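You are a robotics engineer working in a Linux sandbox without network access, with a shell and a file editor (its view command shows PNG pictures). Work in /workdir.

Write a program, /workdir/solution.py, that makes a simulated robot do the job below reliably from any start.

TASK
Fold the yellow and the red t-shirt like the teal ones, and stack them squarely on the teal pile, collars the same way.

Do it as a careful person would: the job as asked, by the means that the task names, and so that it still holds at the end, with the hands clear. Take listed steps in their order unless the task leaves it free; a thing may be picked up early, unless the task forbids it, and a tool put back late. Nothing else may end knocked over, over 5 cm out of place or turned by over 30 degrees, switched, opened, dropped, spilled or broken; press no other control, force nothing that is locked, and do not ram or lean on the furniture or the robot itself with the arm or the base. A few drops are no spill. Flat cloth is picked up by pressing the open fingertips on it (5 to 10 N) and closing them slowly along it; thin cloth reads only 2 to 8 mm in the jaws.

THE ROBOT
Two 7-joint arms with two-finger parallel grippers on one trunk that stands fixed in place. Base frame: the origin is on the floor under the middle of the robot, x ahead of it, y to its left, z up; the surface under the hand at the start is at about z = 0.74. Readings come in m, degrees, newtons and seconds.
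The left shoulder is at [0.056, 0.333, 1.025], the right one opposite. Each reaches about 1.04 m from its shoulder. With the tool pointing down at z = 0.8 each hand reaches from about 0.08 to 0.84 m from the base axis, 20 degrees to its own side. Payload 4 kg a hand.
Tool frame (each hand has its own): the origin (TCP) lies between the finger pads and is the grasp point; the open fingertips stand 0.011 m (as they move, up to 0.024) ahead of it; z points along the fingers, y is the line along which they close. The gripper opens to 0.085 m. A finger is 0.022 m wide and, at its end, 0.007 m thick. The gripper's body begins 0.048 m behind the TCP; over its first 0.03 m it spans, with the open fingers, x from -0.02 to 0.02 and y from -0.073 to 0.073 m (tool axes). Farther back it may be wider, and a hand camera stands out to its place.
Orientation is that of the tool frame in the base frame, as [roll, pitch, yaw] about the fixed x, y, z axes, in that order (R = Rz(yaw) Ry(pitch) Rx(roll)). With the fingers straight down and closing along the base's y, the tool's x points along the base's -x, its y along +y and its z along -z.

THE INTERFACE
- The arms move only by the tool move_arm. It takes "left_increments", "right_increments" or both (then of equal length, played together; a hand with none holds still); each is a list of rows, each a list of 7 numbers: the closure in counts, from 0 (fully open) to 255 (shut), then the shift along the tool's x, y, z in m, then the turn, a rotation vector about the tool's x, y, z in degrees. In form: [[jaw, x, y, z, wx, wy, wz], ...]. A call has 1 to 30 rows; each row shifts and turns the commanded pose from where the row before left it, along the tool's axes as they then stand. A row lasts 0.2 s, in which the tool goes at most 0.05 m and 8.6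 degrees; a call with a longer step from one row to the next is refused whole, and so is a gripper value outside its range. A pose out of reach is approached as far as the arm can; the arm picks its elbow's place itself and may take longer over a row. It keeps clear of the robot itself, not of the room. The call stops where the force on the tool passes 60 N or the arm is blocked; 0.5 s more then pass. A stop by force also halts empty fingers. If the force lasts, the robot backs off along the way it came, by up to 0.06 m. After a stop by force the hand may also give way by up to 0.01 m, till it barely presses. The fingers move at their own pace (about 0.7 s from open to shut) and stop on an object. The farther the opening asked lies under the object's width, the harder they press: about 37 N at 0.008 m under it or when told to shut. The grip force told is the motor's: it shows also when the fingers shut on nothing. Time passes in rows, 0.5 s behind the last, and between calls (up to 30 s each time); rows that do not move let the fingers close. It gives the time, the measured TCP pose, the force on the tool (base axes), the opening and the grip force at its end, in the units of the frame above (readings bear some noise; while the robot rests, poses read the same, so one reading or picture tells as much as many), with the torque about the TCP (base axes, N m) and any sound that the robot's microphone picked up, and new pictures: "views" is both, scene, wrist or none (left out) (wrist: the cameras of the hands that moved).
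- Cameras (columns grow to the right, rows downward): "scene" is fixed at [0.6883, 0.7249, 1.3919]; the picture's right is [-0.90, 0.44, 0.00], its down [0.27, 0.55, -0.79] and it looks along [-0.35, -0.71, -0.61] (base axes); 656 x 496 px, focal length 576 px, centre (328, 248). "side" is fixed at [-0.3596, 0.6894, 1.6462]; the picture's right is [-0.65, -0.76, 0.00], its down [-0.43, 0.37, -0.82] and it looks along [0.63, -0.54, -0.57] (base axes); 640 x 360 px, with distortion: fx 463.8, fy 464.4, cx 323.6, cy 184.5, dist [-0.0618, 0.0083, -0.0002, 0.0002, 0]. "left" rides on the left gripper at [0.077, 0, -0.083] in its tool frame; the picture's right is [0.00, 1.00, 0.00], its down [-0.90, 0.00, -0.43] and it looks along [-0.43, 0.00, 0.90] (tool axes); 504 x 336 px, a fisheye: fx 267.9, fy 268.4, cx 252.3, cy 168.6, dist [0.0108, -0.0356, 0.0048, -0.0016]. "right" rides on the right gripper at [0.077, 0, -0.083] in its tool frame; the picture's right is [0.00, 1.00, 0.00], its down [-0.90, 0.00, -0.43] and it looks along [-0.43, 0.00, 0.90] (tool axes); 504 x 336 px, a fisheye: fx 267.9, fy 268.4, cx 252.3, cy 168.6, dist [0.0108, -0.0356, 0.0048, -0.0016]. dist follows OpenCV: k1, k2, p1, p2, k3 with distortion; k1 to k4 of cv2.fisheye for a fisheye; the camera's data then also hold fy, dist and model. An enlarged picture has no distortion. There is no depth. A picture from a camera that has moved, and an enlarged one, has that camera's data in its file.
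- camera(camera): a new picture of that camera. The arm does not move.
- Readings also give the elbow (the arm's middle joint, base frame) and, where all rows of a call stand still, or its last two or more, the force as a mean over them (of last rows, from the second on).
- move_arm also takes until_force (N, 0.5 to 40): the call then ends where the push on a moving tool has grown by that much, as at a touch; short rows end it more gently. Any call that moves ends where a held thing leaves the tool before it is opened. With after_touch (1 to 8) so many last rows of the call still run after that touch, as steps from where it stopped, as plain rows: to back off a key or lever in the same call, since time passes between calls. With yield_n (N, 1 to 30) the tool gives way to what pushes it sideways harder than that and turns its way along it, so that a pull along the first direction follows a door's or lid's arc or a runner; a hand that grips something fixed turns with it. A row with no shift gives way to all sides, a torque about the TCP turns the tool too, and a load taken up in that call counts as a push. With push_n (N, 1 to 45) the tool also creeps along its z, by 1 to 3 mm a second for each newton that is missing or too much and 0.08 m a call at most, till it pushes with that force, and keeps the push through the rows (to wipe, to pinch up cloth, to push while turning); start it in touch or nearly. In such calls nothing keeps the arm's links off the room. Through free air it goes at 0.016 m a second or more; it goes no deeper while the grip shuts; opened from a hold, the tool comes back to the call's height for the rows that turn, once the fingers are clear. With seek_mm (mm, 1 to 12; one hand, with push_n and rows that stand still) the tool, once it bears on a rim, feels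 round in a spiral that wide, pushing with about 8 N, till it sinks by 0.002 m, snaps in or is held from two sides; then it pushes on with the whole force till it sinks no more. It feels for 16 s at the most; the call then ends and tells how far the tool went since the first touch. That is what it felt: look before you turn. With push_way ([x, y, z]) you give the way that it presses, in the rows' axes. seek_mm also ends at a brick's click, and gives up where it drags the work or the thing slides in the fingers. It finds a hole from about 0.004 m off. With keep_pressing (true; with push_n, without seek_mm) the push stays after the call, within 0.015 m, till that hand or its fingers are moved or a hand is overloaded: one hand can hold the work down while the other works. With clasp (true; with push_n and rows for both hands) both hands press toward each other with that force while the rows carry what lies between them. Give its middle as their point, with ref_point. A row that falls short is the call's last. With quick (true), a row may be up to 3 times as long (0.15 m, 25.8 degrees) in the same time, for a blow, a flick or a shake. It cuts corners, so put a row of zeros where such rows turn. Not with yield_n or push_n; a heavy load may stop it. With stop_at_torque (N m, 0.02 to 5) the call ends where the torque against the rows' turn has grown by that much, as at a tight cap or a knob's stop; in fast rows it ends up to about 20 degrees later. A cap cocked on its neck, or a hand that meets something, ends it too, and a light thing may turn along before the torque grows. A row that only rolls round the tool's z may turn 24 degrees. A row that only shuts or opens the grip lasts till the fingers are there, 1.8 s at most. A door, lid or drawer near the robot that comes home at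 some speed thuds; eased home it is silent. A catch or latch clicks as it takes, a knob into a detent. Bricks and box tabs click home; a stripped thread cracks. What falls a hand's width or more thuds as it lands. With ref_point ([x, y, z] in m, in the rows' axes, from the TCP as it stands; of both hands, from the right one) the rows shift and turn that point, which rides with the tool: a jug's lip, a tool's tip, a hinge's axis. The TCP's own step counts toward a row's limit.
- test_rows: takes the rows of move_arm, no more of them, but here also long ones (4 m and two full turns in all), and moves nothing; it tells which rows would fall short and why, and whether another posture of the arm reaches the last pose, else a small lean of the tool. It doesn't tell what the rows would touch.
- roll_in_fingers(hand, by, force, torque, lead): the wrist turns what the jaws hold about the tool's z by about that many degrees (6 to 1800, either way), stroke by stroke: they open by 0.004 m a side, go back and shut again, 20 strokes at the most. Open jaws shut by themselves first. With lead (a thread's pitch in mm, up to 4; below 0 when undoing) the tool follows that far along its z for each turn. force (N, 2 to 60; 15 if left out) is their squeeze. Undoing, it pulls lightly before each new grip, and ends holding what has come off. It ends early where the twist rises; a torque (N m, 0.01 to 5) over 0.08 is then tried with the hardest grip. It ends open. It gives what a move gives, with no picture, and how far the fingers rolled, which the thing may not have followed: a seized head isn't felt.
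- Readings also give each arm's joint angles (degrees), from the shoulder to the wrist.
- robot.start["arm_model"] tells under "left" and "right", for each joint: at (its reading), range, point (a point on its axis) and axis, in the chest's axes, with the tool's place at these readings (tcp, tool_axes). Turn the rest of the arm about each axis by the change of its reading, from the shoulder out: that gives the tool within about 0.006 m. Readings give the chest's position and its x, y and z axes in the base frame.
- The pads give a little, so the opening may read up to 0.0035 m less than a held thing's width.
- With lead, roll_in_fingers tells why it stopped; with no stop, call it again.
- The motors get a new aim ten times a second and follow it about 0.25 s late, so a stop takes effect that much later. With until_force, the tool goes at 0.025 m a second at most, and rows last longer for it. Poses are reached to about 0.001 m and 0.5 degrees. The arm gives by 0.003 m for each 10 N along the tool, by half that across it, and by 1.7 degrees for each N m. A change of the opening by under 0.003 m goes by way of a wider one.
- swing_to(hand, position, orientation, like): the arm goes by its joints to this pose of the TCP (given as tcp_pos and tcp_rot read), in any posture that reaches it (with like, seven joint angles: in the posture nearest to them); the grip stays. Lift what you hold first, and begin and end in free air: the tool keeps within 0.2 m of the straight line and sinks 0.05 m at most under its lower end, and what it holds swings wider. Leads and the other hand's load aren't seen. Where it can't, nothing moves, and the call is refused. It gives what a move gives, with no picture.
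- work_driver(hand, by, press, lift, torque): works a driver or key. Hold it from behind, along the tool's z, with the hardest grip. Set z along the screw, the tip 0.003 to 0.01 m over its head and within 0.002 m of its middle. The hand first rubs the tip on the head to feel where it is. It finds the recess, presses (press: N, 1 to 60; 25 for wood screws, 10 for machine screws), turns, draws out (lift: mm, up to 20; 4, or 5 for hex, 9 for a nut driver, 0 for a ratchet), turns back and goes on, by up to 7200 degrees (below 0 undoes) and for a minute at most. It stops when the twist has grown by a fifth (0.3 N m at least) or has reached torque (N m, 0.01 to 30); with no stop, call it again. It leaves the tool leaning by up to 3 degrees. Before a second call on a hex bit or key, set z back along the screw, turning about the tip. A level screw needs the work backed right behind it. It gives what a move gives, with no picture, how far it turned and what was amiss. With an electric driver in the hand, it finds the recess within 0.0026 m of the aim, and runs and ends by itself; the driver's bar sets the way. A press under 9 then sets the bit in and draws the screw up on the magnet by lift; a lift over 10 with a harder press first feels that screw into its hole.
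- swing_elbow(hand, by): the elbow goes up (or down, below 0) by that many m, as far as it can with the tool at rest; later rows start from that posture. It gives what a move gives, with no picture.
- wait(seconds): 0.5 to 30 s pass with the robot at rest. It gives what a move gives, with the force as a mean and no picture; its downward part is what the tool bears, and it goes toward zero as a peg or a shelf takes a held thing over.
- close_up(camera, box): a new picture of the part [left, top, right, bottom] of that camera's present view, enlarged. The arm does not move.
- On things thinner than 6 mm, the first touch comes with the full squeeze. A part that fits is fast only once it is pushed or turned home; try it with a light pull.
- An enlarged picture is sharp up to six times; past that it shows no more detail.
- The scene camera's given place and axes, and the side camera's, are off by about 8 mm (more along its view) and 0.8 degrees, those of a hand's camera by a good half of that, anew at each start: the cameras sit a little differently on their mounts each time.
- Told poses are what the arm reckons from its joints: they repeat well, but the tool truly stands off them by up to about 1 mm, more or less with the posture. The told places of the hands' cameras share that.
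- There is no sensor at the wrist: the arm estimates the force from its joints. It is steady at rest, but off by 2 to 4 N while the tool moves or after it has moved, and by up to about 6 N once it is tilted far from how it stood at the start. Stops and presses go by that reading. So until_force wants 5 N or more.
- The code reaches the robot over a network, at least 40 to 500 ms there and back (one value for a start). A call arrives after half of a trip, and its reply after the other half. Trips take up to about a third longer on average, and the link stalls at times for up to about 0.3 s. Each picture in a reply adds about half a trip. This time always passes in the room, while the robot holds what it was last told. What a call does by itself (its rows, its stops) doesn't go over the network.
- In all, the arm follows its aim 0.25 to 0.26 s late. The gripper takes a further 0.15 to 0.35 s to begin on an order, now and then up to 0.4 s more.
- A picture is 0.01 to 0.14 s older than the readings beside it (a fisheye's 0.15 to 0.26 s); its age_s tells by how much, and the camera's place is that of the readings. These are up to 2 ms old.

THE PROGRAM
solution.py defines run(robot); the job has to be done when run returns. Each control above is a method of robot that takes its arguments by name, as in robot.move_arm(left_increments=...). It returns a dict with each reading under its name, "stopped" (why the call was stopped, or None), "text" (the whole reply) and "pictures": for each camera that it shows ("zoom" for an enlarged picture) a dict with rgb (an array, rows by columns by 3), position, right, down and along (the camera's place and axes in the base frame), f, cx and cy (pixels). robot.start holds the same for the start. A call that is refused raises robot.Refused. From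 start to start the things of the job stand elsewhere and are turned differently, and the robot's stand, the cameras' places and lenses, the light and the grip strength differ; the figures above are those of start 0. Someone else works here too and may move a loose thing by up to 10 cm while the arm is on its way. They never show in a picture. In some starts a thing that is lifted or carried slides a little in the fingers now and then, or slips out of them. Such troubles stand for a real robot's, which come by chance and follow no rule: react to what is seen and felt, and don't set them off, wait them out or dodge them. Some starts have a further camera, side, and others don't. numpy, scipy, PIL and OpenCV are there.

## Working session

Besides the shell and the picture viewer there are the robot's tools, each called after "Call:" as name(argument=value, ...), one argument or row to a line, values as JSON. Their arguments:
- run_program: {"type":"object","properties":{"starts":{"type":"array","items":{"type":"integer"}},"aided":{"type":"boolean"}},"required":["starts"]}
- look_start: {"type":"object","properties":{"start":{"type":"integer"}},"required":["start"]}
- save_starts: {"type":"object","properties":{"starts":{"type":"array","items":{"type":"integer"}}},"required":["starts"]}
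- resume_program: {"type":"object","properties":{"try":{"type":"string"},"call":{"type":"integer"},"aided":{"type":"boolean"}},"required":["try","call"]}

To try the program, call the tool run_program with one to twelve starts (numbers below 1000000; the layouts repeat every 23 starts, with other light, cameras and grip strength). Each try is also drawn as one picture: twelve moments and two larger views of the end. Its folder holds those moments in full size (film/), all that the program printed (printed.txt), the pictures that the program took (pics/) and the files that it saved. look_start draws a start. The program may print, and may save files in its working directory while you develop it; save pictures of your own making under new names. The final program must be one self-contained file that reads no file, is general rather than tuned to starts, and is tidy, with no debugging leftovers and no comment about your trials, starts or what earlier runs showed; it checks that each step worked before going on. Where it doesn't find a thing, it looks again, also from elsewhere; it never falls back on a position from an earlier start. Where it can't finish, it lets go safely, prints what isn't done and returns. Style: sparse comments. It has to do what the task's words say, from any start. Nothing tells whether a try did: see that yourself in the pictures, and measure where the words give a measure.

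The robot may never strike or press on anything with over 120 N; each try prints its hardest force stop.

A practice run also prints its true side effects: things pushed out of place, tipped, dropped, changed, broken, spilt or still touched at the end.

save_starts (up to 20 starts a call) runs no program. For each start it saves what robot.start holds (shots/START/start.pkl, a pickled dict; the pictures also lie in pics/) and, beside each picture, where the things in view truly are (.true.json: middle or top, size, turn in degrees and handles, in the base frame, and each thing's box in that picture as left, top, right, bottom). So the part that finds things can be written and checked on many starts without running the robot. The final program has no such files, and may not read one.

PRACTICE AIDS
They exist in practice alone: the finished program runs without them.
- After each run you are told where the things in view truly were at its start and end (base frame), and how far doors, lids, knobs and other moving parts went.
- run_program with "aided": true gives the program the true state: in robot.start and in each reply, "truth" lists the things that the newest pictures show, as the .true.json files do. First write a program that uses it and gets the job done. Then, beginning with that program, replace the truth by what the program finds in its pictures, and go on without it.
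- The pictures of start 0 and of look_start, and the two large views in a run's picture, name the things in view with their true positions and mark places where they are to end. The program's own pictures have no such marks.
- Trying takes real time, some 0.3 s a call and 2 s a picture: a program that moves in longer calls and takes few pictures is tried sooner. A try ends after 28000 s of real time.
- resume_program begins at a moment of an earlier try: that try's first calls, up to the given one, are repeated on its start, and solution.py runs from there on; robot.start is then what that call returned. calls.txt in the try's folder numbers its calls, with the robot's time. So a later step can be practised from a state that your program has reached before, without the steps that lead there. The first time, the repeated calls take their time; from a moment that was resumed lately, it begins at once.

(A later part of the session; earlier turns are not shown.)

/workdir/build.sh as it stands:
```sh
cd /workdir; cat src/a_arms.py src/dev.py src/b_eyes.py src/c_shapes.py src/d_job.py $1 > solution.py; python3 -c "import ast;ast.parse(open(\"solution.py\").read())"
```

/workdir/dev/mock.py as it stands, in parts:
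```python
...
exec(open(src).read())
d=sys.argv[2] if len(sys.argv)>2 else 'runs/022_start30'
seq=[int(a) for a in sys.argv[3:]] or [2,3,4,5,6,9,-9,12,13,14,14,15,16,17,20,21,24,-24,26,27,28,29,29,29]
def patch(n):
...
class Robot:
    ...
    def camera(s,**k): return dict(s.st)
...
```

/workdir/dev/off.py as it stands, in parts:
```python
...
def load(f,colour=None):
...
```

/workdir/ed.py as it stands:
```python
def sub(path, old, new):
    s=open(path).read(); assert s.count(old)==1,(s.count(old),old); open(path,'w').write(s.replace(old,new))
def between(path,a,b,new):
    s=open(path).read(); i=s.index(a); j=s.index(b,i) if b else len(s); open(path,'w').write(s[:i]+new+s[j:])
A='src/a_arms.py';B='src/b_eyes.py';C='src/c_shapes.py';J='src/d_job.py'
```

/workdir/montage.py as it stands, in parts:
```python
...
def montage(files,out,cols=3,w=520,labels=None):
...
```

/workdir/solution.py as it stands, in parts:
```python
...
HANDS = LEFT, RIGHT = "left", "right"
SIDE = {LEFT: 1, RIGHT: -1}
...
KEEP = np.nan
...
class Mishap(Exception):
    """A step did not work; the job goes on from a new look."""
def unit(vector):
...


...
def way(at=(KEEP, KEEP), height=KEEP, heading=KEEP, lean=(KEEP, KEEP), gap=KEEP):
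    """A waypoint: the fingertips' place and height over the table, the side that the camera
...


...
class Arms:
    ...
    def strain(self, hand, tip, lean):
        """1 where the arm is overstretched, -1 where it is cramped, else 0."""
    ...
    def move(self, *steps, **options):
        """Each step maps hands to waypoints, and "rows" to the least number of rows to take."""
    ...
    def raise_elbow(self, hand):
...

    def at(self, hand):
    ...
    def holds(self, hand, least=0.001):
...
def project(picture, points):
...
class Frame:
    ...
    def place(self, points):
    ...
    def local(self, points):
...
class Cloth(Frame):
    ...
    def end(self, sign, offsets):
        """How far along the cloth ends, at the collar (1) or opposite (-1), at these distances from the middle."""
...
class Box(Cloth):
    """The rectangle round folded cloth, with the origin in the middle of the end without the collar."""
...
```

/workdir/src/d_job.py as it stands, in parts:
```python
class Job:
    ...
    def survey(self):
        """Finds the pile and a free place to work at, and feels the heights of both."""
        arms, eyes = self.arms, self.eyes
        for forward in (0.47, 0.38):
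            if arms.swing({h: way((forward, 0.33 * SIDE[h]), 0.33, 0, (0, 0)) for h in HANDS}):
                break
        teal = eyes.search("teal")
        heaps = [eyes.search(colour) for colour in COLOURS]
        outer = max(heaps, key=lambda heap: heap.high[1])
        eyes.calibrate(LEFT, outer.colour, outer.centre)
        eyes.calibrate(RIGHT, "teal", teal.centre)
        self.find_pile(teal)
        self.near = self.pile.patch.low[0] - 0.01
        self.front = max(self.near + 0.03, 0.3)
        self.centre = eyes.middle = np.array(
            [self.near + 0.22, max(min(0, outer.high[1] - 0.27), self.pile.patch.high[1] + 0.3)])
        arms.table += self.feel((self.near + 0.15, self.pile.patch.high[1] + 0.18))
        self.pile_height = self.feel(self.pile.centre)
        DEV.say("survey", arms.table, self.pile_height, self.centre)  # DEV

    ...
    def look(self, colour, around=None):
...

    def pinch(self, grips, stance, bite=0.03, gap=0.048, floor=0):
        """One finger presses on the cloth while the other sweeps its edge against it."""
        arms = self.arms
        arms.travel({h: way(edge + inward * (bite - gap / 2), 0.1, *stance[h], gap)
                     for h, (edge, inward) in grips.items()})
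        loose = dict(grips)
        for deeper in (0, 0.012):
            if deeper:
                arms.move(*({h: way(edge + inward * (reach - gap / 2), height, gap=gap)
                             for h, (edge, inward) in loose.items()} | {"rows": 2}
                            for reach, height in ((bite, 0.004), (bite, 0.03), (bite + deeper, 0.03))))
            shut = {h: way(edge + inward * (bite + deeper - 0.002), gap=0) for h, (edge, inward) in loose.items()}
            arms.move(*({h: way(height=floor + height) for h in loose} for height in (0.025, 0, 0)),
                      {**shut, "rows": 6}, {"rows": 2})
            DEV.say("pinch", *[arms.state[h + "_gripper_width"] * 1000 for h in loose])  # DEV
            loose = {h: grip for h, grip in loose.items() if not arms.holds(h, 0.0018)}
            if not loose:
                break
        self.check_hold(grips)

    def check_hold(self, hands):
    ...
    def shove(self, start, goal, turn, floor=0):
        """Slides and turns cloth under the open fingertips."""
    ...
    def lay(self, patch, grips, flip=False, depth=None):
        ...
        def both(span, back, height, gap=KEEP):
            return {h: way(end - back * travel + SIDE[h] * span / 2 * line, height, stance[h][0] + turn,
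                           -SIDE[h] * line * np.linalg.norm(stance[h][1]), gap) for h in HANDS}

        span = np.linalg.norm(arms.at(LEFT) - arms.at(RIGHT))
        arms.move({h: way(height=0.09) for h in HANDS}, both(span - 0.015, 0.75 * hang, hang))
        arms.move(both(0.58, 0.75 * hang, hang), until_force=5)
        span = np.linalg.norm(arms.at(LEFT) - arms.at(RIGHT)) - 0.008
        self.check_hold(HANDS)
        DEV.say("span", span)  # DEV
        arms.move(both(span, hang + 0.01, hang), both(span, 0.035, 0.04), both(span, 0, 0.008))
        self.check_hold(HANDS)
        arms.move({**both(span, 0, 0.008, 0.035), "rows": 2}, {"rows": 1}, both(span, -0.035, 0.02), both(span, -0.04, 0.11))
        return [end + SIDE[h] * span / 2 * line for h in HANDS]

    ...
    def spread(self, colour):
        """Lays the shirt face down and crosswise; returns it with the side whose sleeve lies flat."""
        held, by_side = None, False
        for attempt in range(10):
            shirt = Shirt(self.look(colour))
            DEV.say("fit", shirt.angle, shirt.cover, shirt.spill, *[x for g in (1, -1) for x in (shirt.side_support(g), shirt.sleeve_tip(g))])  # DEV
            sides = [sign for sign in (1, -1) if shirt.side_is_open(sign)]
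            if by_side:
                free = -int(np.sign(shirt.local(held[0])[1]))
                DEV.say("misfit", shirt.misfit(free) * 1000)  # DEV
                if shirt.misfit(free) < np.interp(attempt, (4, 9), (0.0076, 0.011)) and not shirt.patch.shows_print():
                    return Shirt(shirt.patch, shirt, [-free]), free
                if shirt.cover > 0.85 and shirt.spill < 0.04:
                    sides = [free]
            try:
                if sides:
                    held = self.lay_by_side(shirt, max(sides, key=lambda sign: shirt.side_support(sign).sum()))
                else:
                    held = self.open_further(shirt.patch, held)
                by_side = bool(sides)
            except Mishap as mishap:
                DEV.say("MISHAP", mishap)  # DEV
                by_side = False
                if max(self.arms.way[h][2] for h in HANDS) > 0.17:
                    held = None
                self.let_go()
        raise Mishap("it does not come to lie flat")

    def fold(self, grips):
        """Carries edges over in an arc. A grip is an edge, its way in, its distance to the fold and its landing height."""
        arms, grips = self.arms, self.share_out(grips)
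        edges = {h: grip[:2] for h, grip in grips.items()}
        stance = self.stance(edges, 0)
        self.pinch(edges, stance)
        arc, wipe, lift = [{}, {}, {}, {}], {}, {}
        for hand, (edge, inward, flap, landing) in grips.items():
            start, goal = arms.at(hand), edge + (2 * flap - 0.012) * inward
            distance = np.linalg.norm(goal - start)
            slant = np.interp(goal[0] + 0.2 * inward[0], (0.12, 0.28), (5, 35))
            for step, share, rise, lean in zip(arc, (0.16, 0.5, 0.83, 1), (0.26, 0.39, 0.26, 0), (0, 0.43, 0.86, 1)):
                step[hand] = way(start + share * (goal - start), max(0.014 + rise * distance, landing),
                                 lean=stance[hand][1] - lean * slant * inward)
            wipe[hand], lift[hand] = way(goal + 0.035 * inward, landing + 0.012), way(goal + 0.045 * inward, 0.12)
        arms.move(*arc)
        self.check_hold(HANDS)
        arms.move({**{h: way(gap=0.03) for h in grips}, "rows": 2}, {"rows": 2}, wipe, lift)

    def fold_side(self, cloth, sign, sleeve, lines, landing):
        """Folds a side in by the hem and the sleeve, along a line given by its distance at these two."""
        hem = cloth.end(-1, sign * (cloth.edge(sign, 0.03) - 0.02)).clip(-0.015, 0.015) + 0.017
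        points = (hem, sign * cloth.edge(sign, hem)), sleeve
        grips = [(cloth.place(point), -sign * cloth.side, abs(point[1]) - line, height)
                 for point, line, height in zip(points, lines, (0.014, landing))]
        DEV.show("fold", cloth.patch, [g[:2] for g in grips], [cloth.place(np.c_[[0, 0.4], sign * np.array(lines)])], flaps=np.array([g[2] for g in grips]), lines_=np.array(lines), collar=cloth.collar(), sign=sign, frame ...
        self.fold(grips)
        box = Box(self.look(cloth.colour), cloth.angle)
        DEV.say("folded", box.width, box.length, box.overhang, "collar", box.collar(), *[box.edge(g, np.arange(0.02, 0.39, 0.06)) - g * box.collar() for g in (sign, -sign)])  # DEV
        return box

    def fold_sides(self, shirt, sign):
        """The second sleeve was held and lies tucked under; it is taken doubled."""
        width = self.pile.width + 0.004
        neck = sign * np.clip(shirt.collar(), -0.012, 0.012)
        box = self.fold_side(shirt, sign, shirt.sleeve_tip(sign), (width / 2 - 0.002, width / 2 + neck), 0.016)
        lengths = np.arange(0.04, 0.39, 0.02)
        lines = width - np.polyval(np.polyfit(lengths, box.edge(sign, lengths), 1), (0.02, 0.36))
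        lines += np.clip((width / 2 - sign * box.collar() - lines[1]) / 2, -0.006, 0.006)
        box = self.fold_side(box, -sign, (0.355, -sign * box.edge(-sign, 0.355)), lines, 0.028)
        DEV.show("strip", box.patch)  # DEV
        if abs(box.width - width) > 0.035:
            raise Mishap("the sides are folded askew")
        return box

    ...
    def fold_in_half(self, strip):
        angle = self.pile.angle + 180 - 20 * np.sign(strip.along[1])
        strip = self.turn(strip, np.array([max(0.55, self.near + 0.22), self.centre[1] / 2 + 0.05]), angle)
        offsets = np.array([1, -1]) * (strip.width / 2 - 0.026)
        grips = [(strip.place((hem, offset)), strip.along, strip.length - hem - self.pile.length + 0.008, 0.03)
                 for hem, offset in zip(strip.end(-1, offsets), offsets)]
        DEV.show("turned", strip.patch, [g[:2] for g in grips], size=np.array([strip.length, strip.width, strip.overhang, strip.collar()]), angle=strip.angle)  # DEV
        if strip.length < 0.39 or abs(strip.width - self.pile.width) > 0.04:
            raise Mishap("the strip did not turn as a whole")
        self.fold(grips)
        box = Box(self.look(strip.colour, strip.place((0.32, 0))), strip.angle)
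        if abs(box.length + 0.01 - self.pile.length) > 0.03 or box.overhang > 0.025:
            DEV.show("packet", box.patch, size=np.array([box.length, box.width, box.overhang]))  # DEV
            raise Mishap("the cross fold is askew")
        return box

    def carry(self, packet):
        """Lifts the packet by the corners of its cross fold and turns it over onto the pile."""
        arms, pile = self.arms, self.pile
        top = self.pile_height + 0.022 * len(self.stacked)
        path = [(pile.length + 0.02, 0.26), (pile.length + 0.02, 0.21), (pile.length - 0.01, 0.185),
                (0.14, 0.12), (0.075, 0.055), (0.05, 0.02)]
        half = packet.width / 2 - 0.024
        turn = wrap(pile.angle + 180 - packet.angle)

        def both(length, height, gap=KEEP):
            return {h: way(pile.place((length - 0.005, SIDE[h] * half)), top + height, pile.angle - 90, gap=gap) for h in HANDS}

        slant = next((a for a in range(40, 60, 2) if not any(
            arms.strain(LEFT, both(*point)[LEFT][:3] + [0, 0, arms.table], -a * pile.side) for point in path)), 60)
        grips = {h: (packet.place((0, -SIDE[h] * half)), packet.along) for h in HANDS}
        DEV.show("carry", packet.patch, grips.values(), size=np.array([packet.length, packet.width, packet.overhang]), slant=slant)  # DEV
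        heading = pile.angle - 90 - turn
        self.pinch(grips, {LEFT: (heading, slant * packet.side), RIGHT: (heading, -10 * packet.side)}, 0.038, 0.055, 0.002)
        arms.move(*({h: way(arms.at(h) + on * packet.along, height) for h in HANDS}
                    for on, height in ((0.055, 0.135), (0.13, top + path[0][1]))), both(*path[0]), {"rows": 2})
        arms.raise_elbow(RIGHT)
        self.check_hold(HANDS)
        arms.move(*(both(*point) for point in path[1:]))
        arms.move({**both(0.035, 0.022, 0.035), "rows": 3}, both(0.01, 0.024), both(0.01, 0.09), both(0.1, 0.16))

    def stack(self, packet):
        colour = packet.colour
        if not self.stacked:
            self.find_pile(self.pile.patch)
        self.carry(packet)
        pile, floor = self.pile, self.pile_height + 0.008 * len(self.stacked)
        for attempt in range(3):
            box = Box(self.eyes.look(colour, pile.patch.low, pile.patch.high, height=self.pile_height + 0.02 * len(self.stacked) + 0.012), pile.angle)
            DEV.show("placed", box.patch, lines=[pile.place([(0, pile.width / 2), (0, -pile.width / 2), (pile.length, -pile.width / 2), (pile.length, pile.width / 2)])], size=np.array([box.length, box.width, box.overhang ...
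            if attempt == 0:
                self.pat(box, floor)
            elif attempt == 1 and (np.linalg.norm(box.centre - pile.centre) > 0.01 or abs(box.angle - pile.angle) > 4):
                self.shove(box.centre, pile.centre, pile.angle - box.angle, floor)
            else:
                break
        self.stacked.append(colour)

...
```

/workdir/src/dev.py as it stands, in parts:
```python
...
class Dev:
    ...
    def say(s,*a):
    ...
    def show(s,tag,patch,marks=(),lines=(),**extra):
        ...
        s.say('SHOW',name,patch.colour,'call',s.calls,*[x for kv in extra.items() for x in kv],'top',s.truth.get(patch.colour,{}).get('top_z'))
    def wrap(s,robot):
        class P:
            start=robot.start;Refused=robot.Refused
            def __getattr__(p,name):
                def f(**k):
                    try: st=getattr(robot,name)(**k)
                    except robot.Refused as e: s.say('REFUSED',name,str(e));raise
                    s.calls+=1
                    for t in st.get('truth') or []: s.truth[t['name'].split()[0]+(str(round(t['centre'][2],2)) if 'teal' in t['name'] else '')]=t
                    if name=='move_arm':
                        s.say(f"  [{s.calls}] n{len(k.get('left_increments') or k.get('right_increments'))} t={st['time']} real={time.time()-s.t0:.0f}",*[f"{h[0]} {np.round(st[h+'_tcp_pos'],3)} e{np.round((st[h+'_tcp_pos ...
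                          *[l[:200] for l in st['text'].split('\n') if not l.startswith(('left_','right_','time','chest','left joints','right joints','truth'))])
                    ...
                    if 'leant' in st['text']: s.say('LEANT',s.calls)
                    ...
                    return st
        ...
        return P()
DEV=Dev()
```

View /workdir/tmp/m.png

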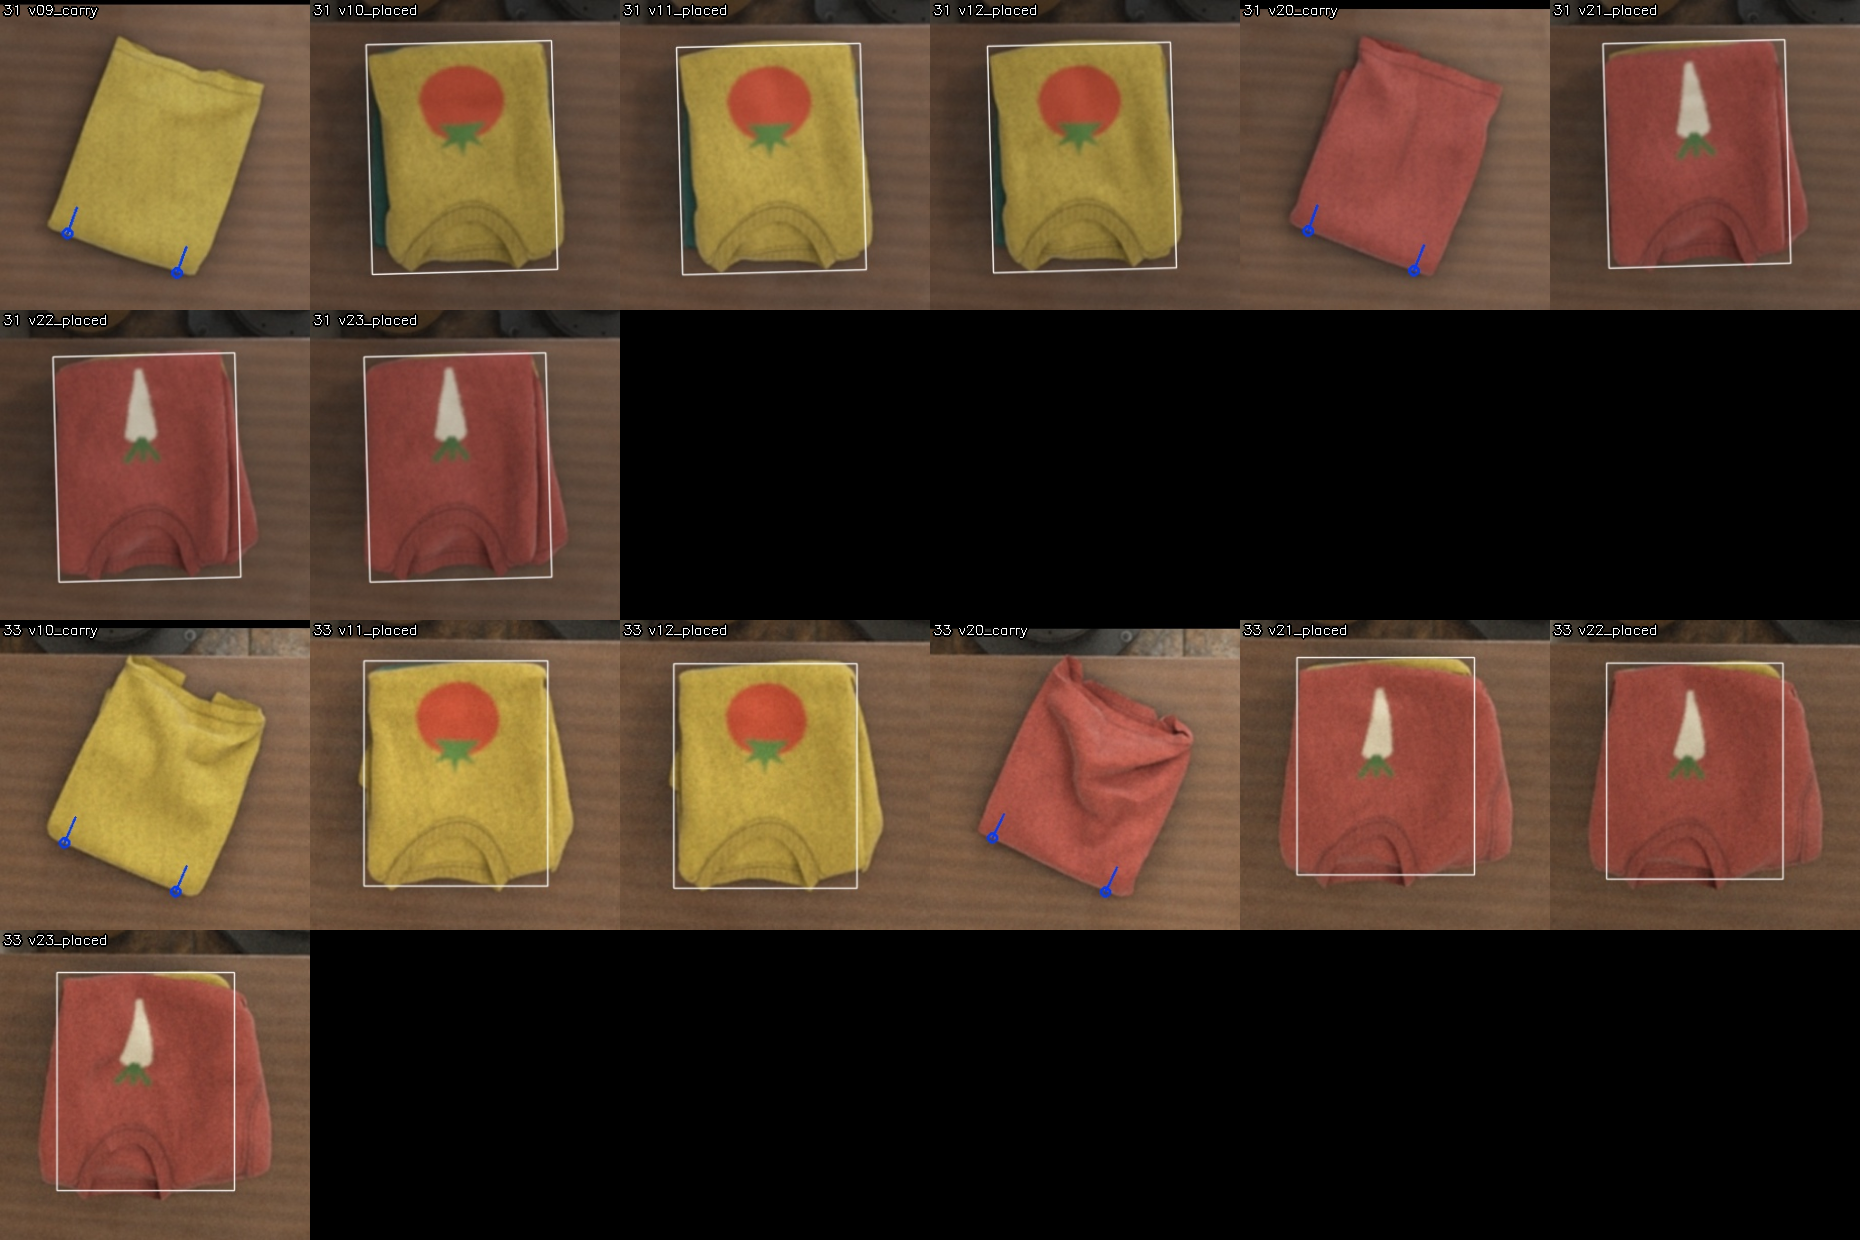

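```bash
cd /workdir && for s in 24 25 31 33; do awk '/_turned|_carry/{t=$2} /^pinch/{if(t){print t, prev}; t=""} {prev=$0}' runs/025_start$s/log.txt | sed 's/ q\[[^]]*\]//g; s/real=[0-9]* //; s/t=[0-9.]* //'| cut -c1-200; done; awk '/_fold/{t=$2} /^pinch/{if(t){print t, prev}; t=""} {prev=$0}' runs/025_start33/log.txt | sed 's/ q\[[^]]*\]//g; s/real=[0-9]* //; s/t=[0-9.]* //'; ls runs/025_start31/ runs/025_start31/film | head -70 | tr '\n' ' '
```

```text
v08_turned   [122] n12 l [0.746 0.05  0.77 ] e[1 0 4] w2.3 F[ 1 -2  4] r [ 0.712 -0.072  0.768] e[0 0 3] w2.3 F[ 0 -3  4]
v10_carry   [138] n12 l [0.528 0.146 0.771] e[ 2 -1  5] w7.6 F[ 2 -2  8] r [0.473 0.011 0.773] e[4 1 6] w8.5 F[ 1 -2  8]
v19_turned   [243] n12 l [0.746 0.05  0.771] e[3 0 5] w2.0 F[2 0 7] r [ 0.712 -0.082  0.769] e[ 1 -1  3] w3.2 F[ 1 -1  5]
v20_carry   [255] n12 l [0.526 0.146 0.772] e[ 1 -2  5] w7.6 F[ 3 -2 12] r [0.465 0.009 0.773] e[4 1 6] w7.9 F[ 2 -3 11]
v08_turned   [122] n12 l [0.784 0.044 0.769] e[ 2 -1  4] w2.4 F[0 0 3] r [ 0.74  -0.078  0.769] e[2 1 4] w3.2 F[-1 -3  1]
v10_carry   [138] n12 l [0.566 0.15  0.767] e[ 2 -2  5] w6.4 F[2 1 4] r [0.508 0.004 0.772] e[3 1 5] w6.7 F[0 0 5]
v18_turned   [234] n12 l [0.779 0.046 0.768] e[1 0 3] w2.4 F[ 2 -1  4] r [ 0.745 -0.079  0.769] e[1 0 4] w3.5 F[-3 -2  2]
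v19_carry   [246] n12 l [0.562 0.149 0.769] e[ 2 -3  6] w7.7 F[2 0 6] r [0.505 0.006 0.772] e[4 1 5] w8.0 F[ 1 -2  5]
v07_turned   [110] n12 l [0.752 0.073 0.769] e[2 0 3] w2.7 F[2 0 3] r [ 0.717 -0.05   0.769] e[ 2 -1  4] w2.0 F[4 0 6]
v09_carry   [124] n12 l [0.531 0.163 0.772] e[ 2 -2  5] w7.7 F[ 1 -1 11] r [0.482 0.028 0.772] e[3 1 5] w8.0 F[4 0 6]
v19_turned   [237] n12 l [0.755 0.071 0.769] e[2 0 3] w2.4 F[ 2 -1  5] r [ 0.719 -0.05   0.769] e[3 0 4] w3.2 F[4 0 5]
v20_carry   [247] n12 l [0.531 0.169 0.772] e[ 2 -1  5] w6.8 F[ 2 -2  9] r [0.481 0.037 0.773] e[4 2 6] w7.7 F[4 0 9]
v08_turned   [122] n12 l [0.752 0.048 0.77 ] e[2 0 4] w2.3 F[2 0 4] r [ 0.712 -0.083  0.769] e[2 0 4] w2.9 F[2 0 3]
v10_carry   [136] n12 l [0.534 0.145 0.772] e[ 2 -2  5] w6.5 F[2 0 9] r [0.473 0.006 0.773] e[3 1 5] w7.6 F[3 0 8]
v19_turned   [240] n12 l [0.751 0.051 0.77 ] e[ 2 -2  4] w2.0 F[2 0 4] r [ 0.705 -0.086  0.769] e[1 0 3] w2.0 F[ 2 -2  4]
v20_carry   [250] n12 l [0.545 0.139 0.773] e[ 4 -2  7] w3.6 F[ 2  0 13] r [ 0.474 -0.006  0.772] e[3 1 4] w7.2 F[ 2 -1  8]
v05_fold   [93] n12 l [0.716 0.117 0.767] e[ 0 -1  3] w2.3 F[2 1 2] r [ 0.623 -0.195  0.767] e[1 0 3] w2.3 F[2 0 5]
v06_fold   [103] n12 l [0.355 0.142 0.766] e[0 0 2] w3.6 F[-2  0  9] r [ 0.37  -0.192  0.766] e[0 0 2] w2.9 F[-2 -1  6]
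v16_fold   [211] n12 l [0.341 0.1   0.766] e[0 0 2] w2.3 F[-1  0  5] r [ 0.489 -0.179  0.766] e[0 0 2] w2.9 F[-2 -2  6]
v17_fold   [221] n12 l [0.717 0.201 0.766] e[2 0 2] w2.3 F[ 3 -1  4] r [ 0.732 -0.129  0.766] e[2 0 2] w2.9 F[1 0 4]
runs/025_start31/: calls.txt film film.png log.txt pics printed.txt solution.py v01_pile.jpg v01_pile.pkl v02_lay.jpg v02_lay.pkl v03_side.jpg v03_side.pkl v04_fold.jpg v04_fold.pkl v05_fold.jpg v05_fold.pkl v06_strip.jpg v06_strip.pkl v07_turned.jpg v07_turned.pkl v08_pile.jpg v08_pile.pkl v09_carry.jpg v09_carry.pkl v10_placed.jpg v10_placed.pkl v11_placed.jpg v11_placed.pkl v12_placed.jpg v12_placed.pkl v13_lay.jpg v13_lay.pkl v14_lay.jpg v14_lay.pkl v15_side.jpg v15_side.pkl v16_fold.jpg v16_fold.pkl v17_fold.jpg v17_fold.pkl v18_strip.jpg v18_strip.pkl v19_turned.jpg v19_turned.pkl v20_carry.jpg v20_carry.pkl v21_placed.jpg v21_placed.pkl v22_placed.jpg v22_placed.pkl v23_placed.jpg v23_placed.pkl  runs/025_start31/film: 00_0s.png 01_29s.png 02_88s.png 03_112s.png 04_141s.png 05_179s.png 06_253s.png 07_323s.png 08_405s.png 09_503s.png 10_700s.png 11_797s.png 
```

View /workdir/runs/025_start31/film.png

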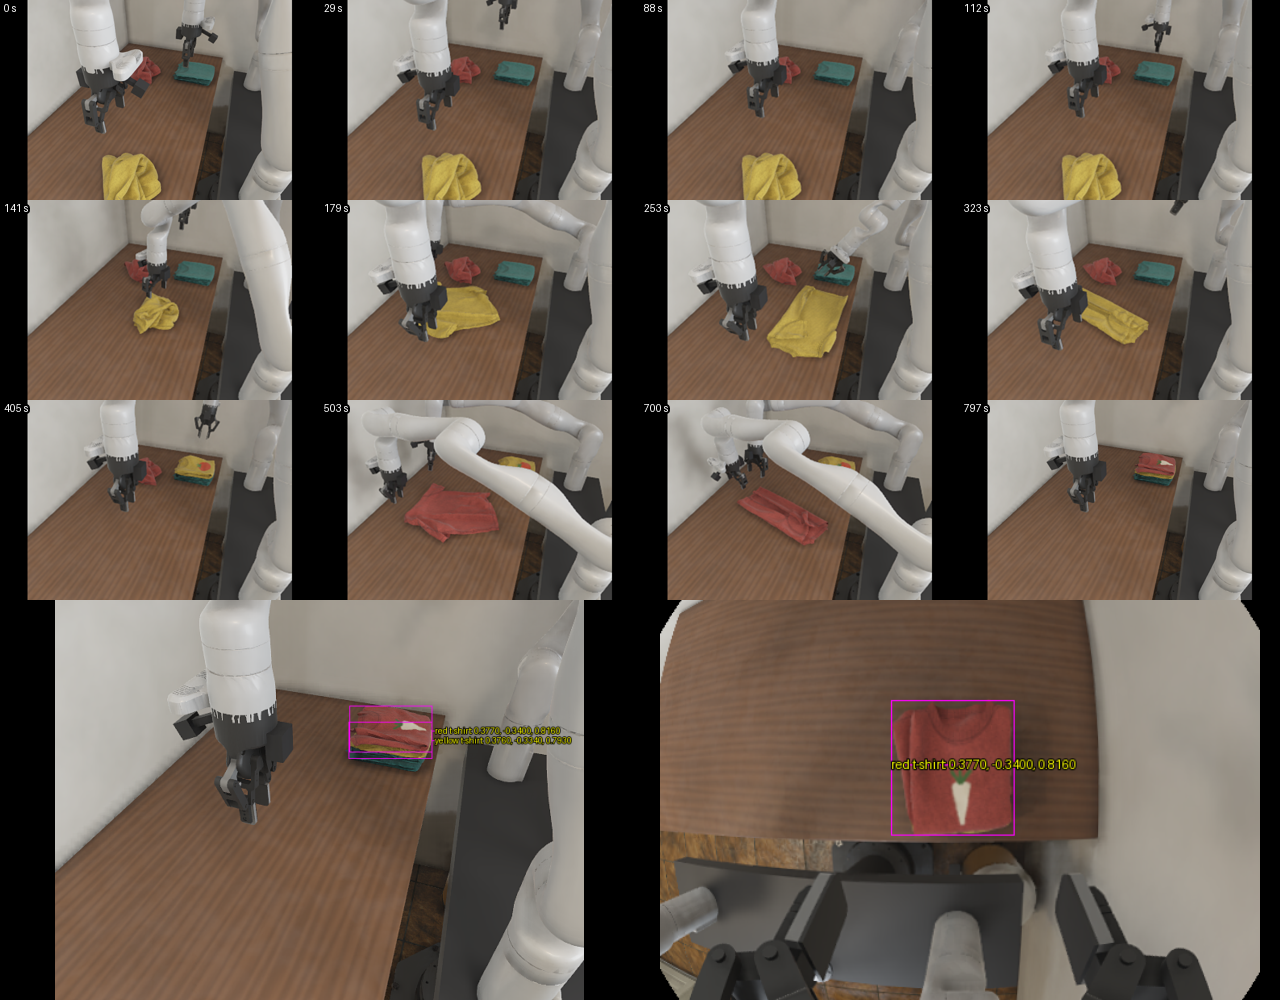

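```bash
cd /workdir && cat montage.py | head -20; python3 - <<'EOF'
import cv2,glob
from montage import montage
fs=['24/v19','24/v20','33/v19','33/v20','26/v09','26/v10','33/v08','33/v10']
ims=[cv2.imread(glob.glob(f'runs/025_start{f}*.jpg')[0]) for f in fs]
montage(ims,'tmp/m.png',4,420,fs)
EOF
```

```text
import sys,cv2,numpy as np
def montage(files,out,cols=3,w=520,labels=None):
    ims=[]
    for i,f in enumerate(files):
        im=cv2.imread(f) if isinstance(f,str) else f
        if im is None: continue
        im=cv2.resize(im,(w,int(im.shape[0]*w/im.shape[1])),interpolation=cv2.INTER_AREA if im.shape[1]>w else cv2.INTER_CUBIC)
        lab=labels[i] if labels else (f[-34:] if isinstance(f,str) else str(i))
        cv2.putText(im,lab,(3,14),0,0.45,(0,0,0),3);cv2.putText(im,lab,(3,14),0,0.45,(255,255,255),1)
        ims.append(im)
    rows=[]
    for i in range(0,len(ims),cols):
        r=ims[i:i+cols];h=max(a.shape[0] for a in r)
        R=np.zeros((h,w*cols,3),np.uint8)
        for j,a in enumerate(r): R[:a.shape[0],j*w:(j+1)*w]=a
        rows.append(R)
    cv2.imwrite(out,np.vstack(rows))
if __name__=='__main__':
    montage(sys.argv[4:],sys.argv[1],int(sys.argv[2]),int(sys.argv[3]))
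```

View /workdir/tmp/m.png

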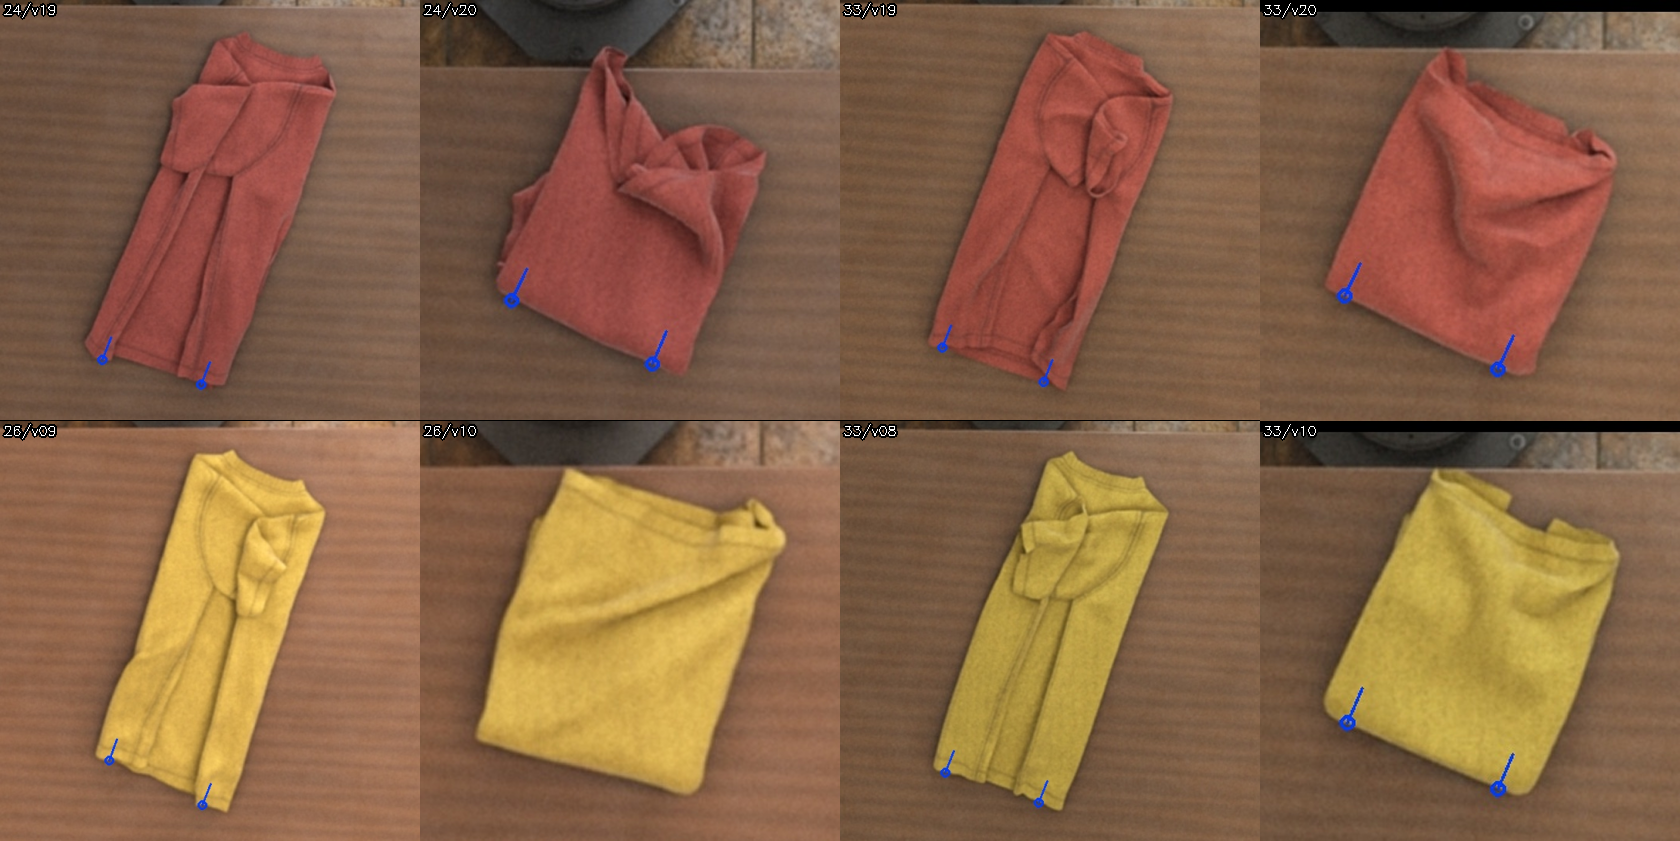

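```bash
cd /workdir && python3 - <<'EOF'
import glob,pickle,numpy as np
np.set_printoptions(suppress=True,precision=3)
for s in (24,31,33):
  for f in sorted(glob.glob(f'runs/025_start{s}/v*.pkl')):
    if 'carry' in f or 'placed' in f:
        k=pickle.load(open(f,'rb'));t=k['truth'][k['colour']]
        c=np.array(t['corners'])[:,:2];print(f[9:],k['size'],np.linalg.norm(c-np.roll(c,1,0),axis=1)[:2],t.get('size'),t['top_z'])
print(t);print([v for n,v in k['truth'].items() if 'fold' in n])
EOF
```

```text
start24/v10_carry.pkl [0.23  0.176 0.008] [0.162 0.221] None 0.78
start24/v11_placed.pkl [0.216 0.175 0.015 0.   ] [0.21  0.159] None 0.821
start24/v12_placed.pkl [0.219 0.175 0.014 0.   ] [0.211 0.161] None 0.822
start24/v20_carry.pkl [0.236 0.181 0.012] [0.165 0.224] None 0.795
start24/v21_placed.pkl [ 0.211  0.192  0.01  -0.006] [0.182 0.172] None 0.844
start24/v22_placed.pkl [ 0.217  0.191  0.01  -0.01 ] [0.182 0.174] None 0.844
start24/v23_placed.pkl [ 0.218  0.188  0.009 -0.012] [0.192 0.174] None 0.838
start31/v09_carry.pkl [0.225 0.175 0.002] [0.165 0.217] None 0.778
start31/v10_placed.pkl [ 0.22   0.169  0.004 -0.024] [0.203 0.163] None 0.833
start31/v11_placed.pkl [ 0.223  0.17   0.004 -0.024] [0.205 0.164] None 0.83
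start31/v12_placed.pkl [ 0.222  0.171  0.004 -0.012] [0.204 0.164] None 0.824
start31/v20_carry.pkl [0.229 0.173 0.005] [0.164 0.218] None 0.777
start31/v21_placed.pkl [ 0.221  0.183  0.007 -0.022] [0.184 0.158] None 0.844
start31/v22_placed.pkl [ 0.22   0.184  0.009 -0.018] [0.191 0.162] None 0.844
start31/v23_placed.pkl [ 0.22   0.184  0.01  -0.018] [0.19  0.162] None 0.84
start33/v10_carry.pkl [0.225 0.183 0.004] [0.154 0.211] None 0.78
start33/v11_placed.pkl [ 0.224  0.191  0.009 -0.024] [0.197 0.17 ] None 0.823
start33/v12_placed.pkl [ 0.225  0.19   0.009 -0.022] [0.196 0.168] None 0.823
start33/v20_carry.pkl [0.227 0.191 0.003] [0.166 0.217] None 0.796
start33/v21_placed.pkl [ 0.219  0.219  0.01  -0.04 ] [0.184 0.182] None 0.842
start33/v22_placed.pkl [ 0.221  0.22   0.01  -0.04 ] [0.183 0.201] None 0.84
start33/v23_placed.pkl [ 0.222  0.22   0.01  -0.04 ] [0.187 0.181] None 0.84
{'name': 'red t-shirt', 'centre': [0.436, -0.375, 0.809], 'corners': [[0.347, -0.286, 0.81], [0.334, -0.467, 0.82], [0.539, -0.486, 0.811], [0.531, -0.253, 0.788]], 'top_z': 0.84, 'own_corners': [[0.498, -0.26, 0.757], [0.512, -0.446, 0.812], [0.47, -0.356, 0.799], [0.499, -0.309, 0.804]], 'lies_open': 0.33, 'neck': [0.558, -0.411, 0.78]}
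[{'name': 'folded teal t-shirt', 'centre': [0.435, -0.385, 0.771], 'size': [0.189, 0.229, 0.021], 'yaw': -89.0, 'tilt': 0, 'foot_top_z': [0.761, 0.782]}, {'name': 'folded teal t-shirt', 'centre': [0.445, -0.381, 0.75], 'size': [0.189, 0.229, 0.021], 'yaw': -91.0, 'tilt': 0, 'foot_top_z': [0.738, 0.762]}]
```

```bash
cd /workdir && cp src/d_job.py tmp/d_job_025.py && python3 - <<'EOF'
from ed import *
sub(J,'self.pile.patch.high[1] + 0.3)])','self.pile.patch.high[1] + 0.33)])')
sub(J,'''    def pinch(self, grips, stance, bite=0.03, gap=0.048, floor=0):
        """One finger presses on the cloth while the other sweeps its edge against it."""
        arms = self.arms
''','''    def clearance(self, points):
        """How near these points come to the pile."""
        pile = self.pile
        beyond = abs(pile.local(np.array(points)) - [pile.length / 2, 0]) - [pile.length / 2, pile.width / 2]
        return beyond.max(axis=1).min()

    def pinch(self, grips, stance, bite=0.03, floor=0, least=0.0018):
        """One finger presses on the cloth while the other sweeps its edge against it."""
        arms, gap = self.arms, bite + 0.018
        if self.clearance([edge for edge, _ in grips.values()]) < 0.04:
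            raise Mishap("the cloth lies too near the pile")
''')
sub(J,'not arms.holds(h, 0.0018)}','not arms.holds(h, least)}')
sub(J,'''        self.check_hold(HANDS)
        DEV.say("span", span)  # DEV
''','''        self.check_hold(HANDS)
        end[1] = max(end[1], self.pile.patch.high[1] + 0.12 + span / 2)
        DEV.say("span", span)  # DEV
''')
sub(J,'''            try:
                if sides:
''','''            try:
                if self.clearance(shirt.patch.outline) < 0.04:
                    held, sides = self.shove(shirt.patch.centre, self.centre + [0, 0.06], 0), []
                elif sides:
''')
sub(J,'''    def fold(self, grips):''','''    def fold(self, grips, bite=0.03):''')
sub(J,'''        self.pinch(edges, stance)
''','''        self.pinch(edges, stance, bite)
''')
sub(J,'width = self.pile.width + 0.004','width = self.pile.width + 0.014')
sub(J,'(width / 2 - 0.002, width / 2 + neck)','(width / 2, width / 2 + neck)')
sub(J,'''np.array([max(0.55, self.near + 0.22), self.centre[1] / 2 + 0.05]), angle)
        offsets = np.array([1, -1]) * (strip.width / 2 - 0.026)
        grips = [(strip.place((hem, offset)), strip.along, strip.length - hem - self.pile.length + 0.008, 0.03)
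                 for hem, offset in zip(strip.end(-1, offsets), offsets)]''','''np.array([max(0.53, self.near + 0.225), self.centre[1] / 2 + 0.08]), angle)
        offsets = np.array([sign * (strip.edge(sign, 0.025) - 0.019) for sign in (1, -1)])
        hems = (strip.end(-1, offsets) + np.maximum(strip.end(-1, offsets), strip.end(-1, offsets / 4))) / 2
        grips = [(strip.place((hem, offset)), strip.along, (strip.length - hem - 0.008) / 2, 0.03)
                 for hem, offset in zip(hems, offsets)]''')
sub(J,'''        self.fold(grips)
        box = Box(self.look(strip.colour, strip.place((0.32, 0))), strip.angle)
        if abs(box.length + 0.01 - self.pile.length) > 0.03 or box.overhang > 0.025:''','''        self.fold(grips, 0.036)
        box = Box(self.look(strip.colour, strip.place((0.32, 0))), strip.angle)
        if abs(box.length - 0.012 - self.pile.length) > 0.03 or box.overhang > 0.025:''')
between(J,'    def carry(','    def stack(','''    def carry(self, packet):
        """Lifts the packet by its shoulders and hem, which keeps the folds shut, and turns it over onto the pile."""
        arms, pile, bite = self.arms, self.pile, 0.045
        top = self.pile_height + 0.022 * len(self.stacked)
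        half = packet.width / 2 - 0.026
        edge = {h: packet.end(1, -SIDE[h] * half) for h in HANDS}
        hang = np.mean(list(edge.values())) - bite
        path = [(-0.005, hang + 0.08), (-0.005, hang + 0.03), (0.02, hang + 0.005), (0.48 * hang, 0.63 * hang),
                (0.82 * hang, 0.3 * hang), (hang - 0.008, 0.022)]
        turn = wrap(pile.angle + 180 - packet.angle)

        def both(length, height, gap=KEEP):
            out = np.array([length, height])
            ends = {h: out + (edge[h] - bite - hang) * unit(out) + [(pile.length - packet.length) / 2, top] for h in HANDS}
            return {h: way(pile.place((ends[h][0], SIDE[h] * half)), ends[h][1], pile.angle - 90, lean[h], gap) for h in HANDS}

        for slant in range(40, 62, 2):
            lean = {LEFT: -slant * pile.side, RIGHT: 10 * pile.side - 20 * pile.along}
            if not any(arms.strain(LEFT, both(*point)[LEFT][:3] + [0, 0, arms.table], lean[LEFT]) for point in path):
                break
        grips = {h: (packet.place((edge[h], -SIDE[h] * half)), -packet.along) for h in HANDS}
        DEV.show("carry", packet.patch, grips.values(), size=np.array([packet.length, packet.width, packet.overhang]), slant=slant, edge=np.array(list(edge.values())))  # DEV
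        heading, dig = pile.angle - 90 - turn, -11 * packet.along
        self.pinch(grips, {LEFT: (heading, dig + slant * packet.side), RIGHT: (heading, dig - 10 * packet.side)},
                   bite, 0.001, 0.0055)
        arms.move(*({h: way(arms.at(h) - on * packet.along, height) for h in HANDS}
                    for on, height in ((0.05, 0.12), (0.12, top + path[0][1]))), both(*path[0]), {"rows": 2})
        arms.raise_elbow(RIGHT)
        self.check_hold(HANDS)
        DEV.snap(self.eyes.robot, "hang", self.pile.place((0.03, 0)), arms.table + top + 0.13)  # DEV
        arms.move(*(both(*point) for point in path[1:]))
        DEV.snap(self.eyes.robot, "down", self.pile.centre, arms.table + top + 0.03)  # DEV
        arms.move({**both(hang, 0.022, 0.035), "rows": 3}, both(hang + 0.045, 0.028), both(hang + 0.05, 0.09), both(0.1, 0.16))

''')
sub('src/dev.py','''    def wrap(s,robot):''','''    def snap(s,robot,tag,xy,z,r=0.2):
        if s.start<0: return
        p=robot.start['pictures']['scene'];P=np.append(xy,z);c,w=project(p,P);d=r*p['f']/np.linalg.norm(P-p['position'])
        im=robot.close_up(camera='scene',box=[int(max(c-d,0)),int(max(w-d,0)),int(min(c+d,p['rgb'].shape[1])),int(min(w+d,p['rgb'].shape[0]))])['pictures']['zoom']['rgb']
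        s.k+=1;cv2.imwrite(f'v{s.k:02d}_{tag}.jpg',im[...,::-1])
        if tag=='hang':
            q=robot.camera(camera='right')['pictures']['right'];s.k+=1;cv2.imwrite(f'v{s.k:02d}_wrist.jpg',q['rgb'][...,::-1]);pickle.dump((q,s.truth),open(f'w{s.k:02d}.pk','wb'))
    def wrap(s,robot):''')
EOF
sh build.sh && python3 dev/mock.py solution.py runs/025_start31 2 2 3 4 5 6 7 9 10 11 12 13 13 14 15 16 17 18 19 20 21 22 23 && sed -i 's#runs/022_start30#runs/025_start31#; s/or \[2,3,4.*\]$/or [2,2,3,4,5,6,7,9,10,11,12,13,13,14,15,16,17,18,19,20,21,22,23]/; s/.red.:15/"red":13/' dev/mock.py && python3 dev/mock.py
```

```text
pile lay lay side fold fold strip turned Traceback (most recent call last):
  File "<string>", line 984, in run
  File "<string>", line 971, in do
  File "<string>", line 903, in fold_in_half
  File "<string>", line 670, in look
  File "/workdir/dev/mock.py", line 35, in look
    while patch(seq[0]).colour!=colour and len(seq)>1: seq.pop(0)
          ^^^^^^^^^^^^^^^^^^^^
AttributeError: 'NoneType' object has no attribute 'colour'


calls 43
pile lay lay side fold fold strip turned Traceback (most recent call last):
  File "<string>", line 984, in run
  File "<string>", line 971, in do
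  File "<string>", line 903, in fold_in_half
  File "<string>", line 670, in look
  File "/workdir/dev/mock.py", line 35, in look
    while patch(seq[0]).colour!=colour and len(seq)>1: seq.pop(0)
          ^^^^^^^^^^^^^^^^^^^^
AttributeError: 'NoneType' object has no attribute 'colour'


calls 43
```

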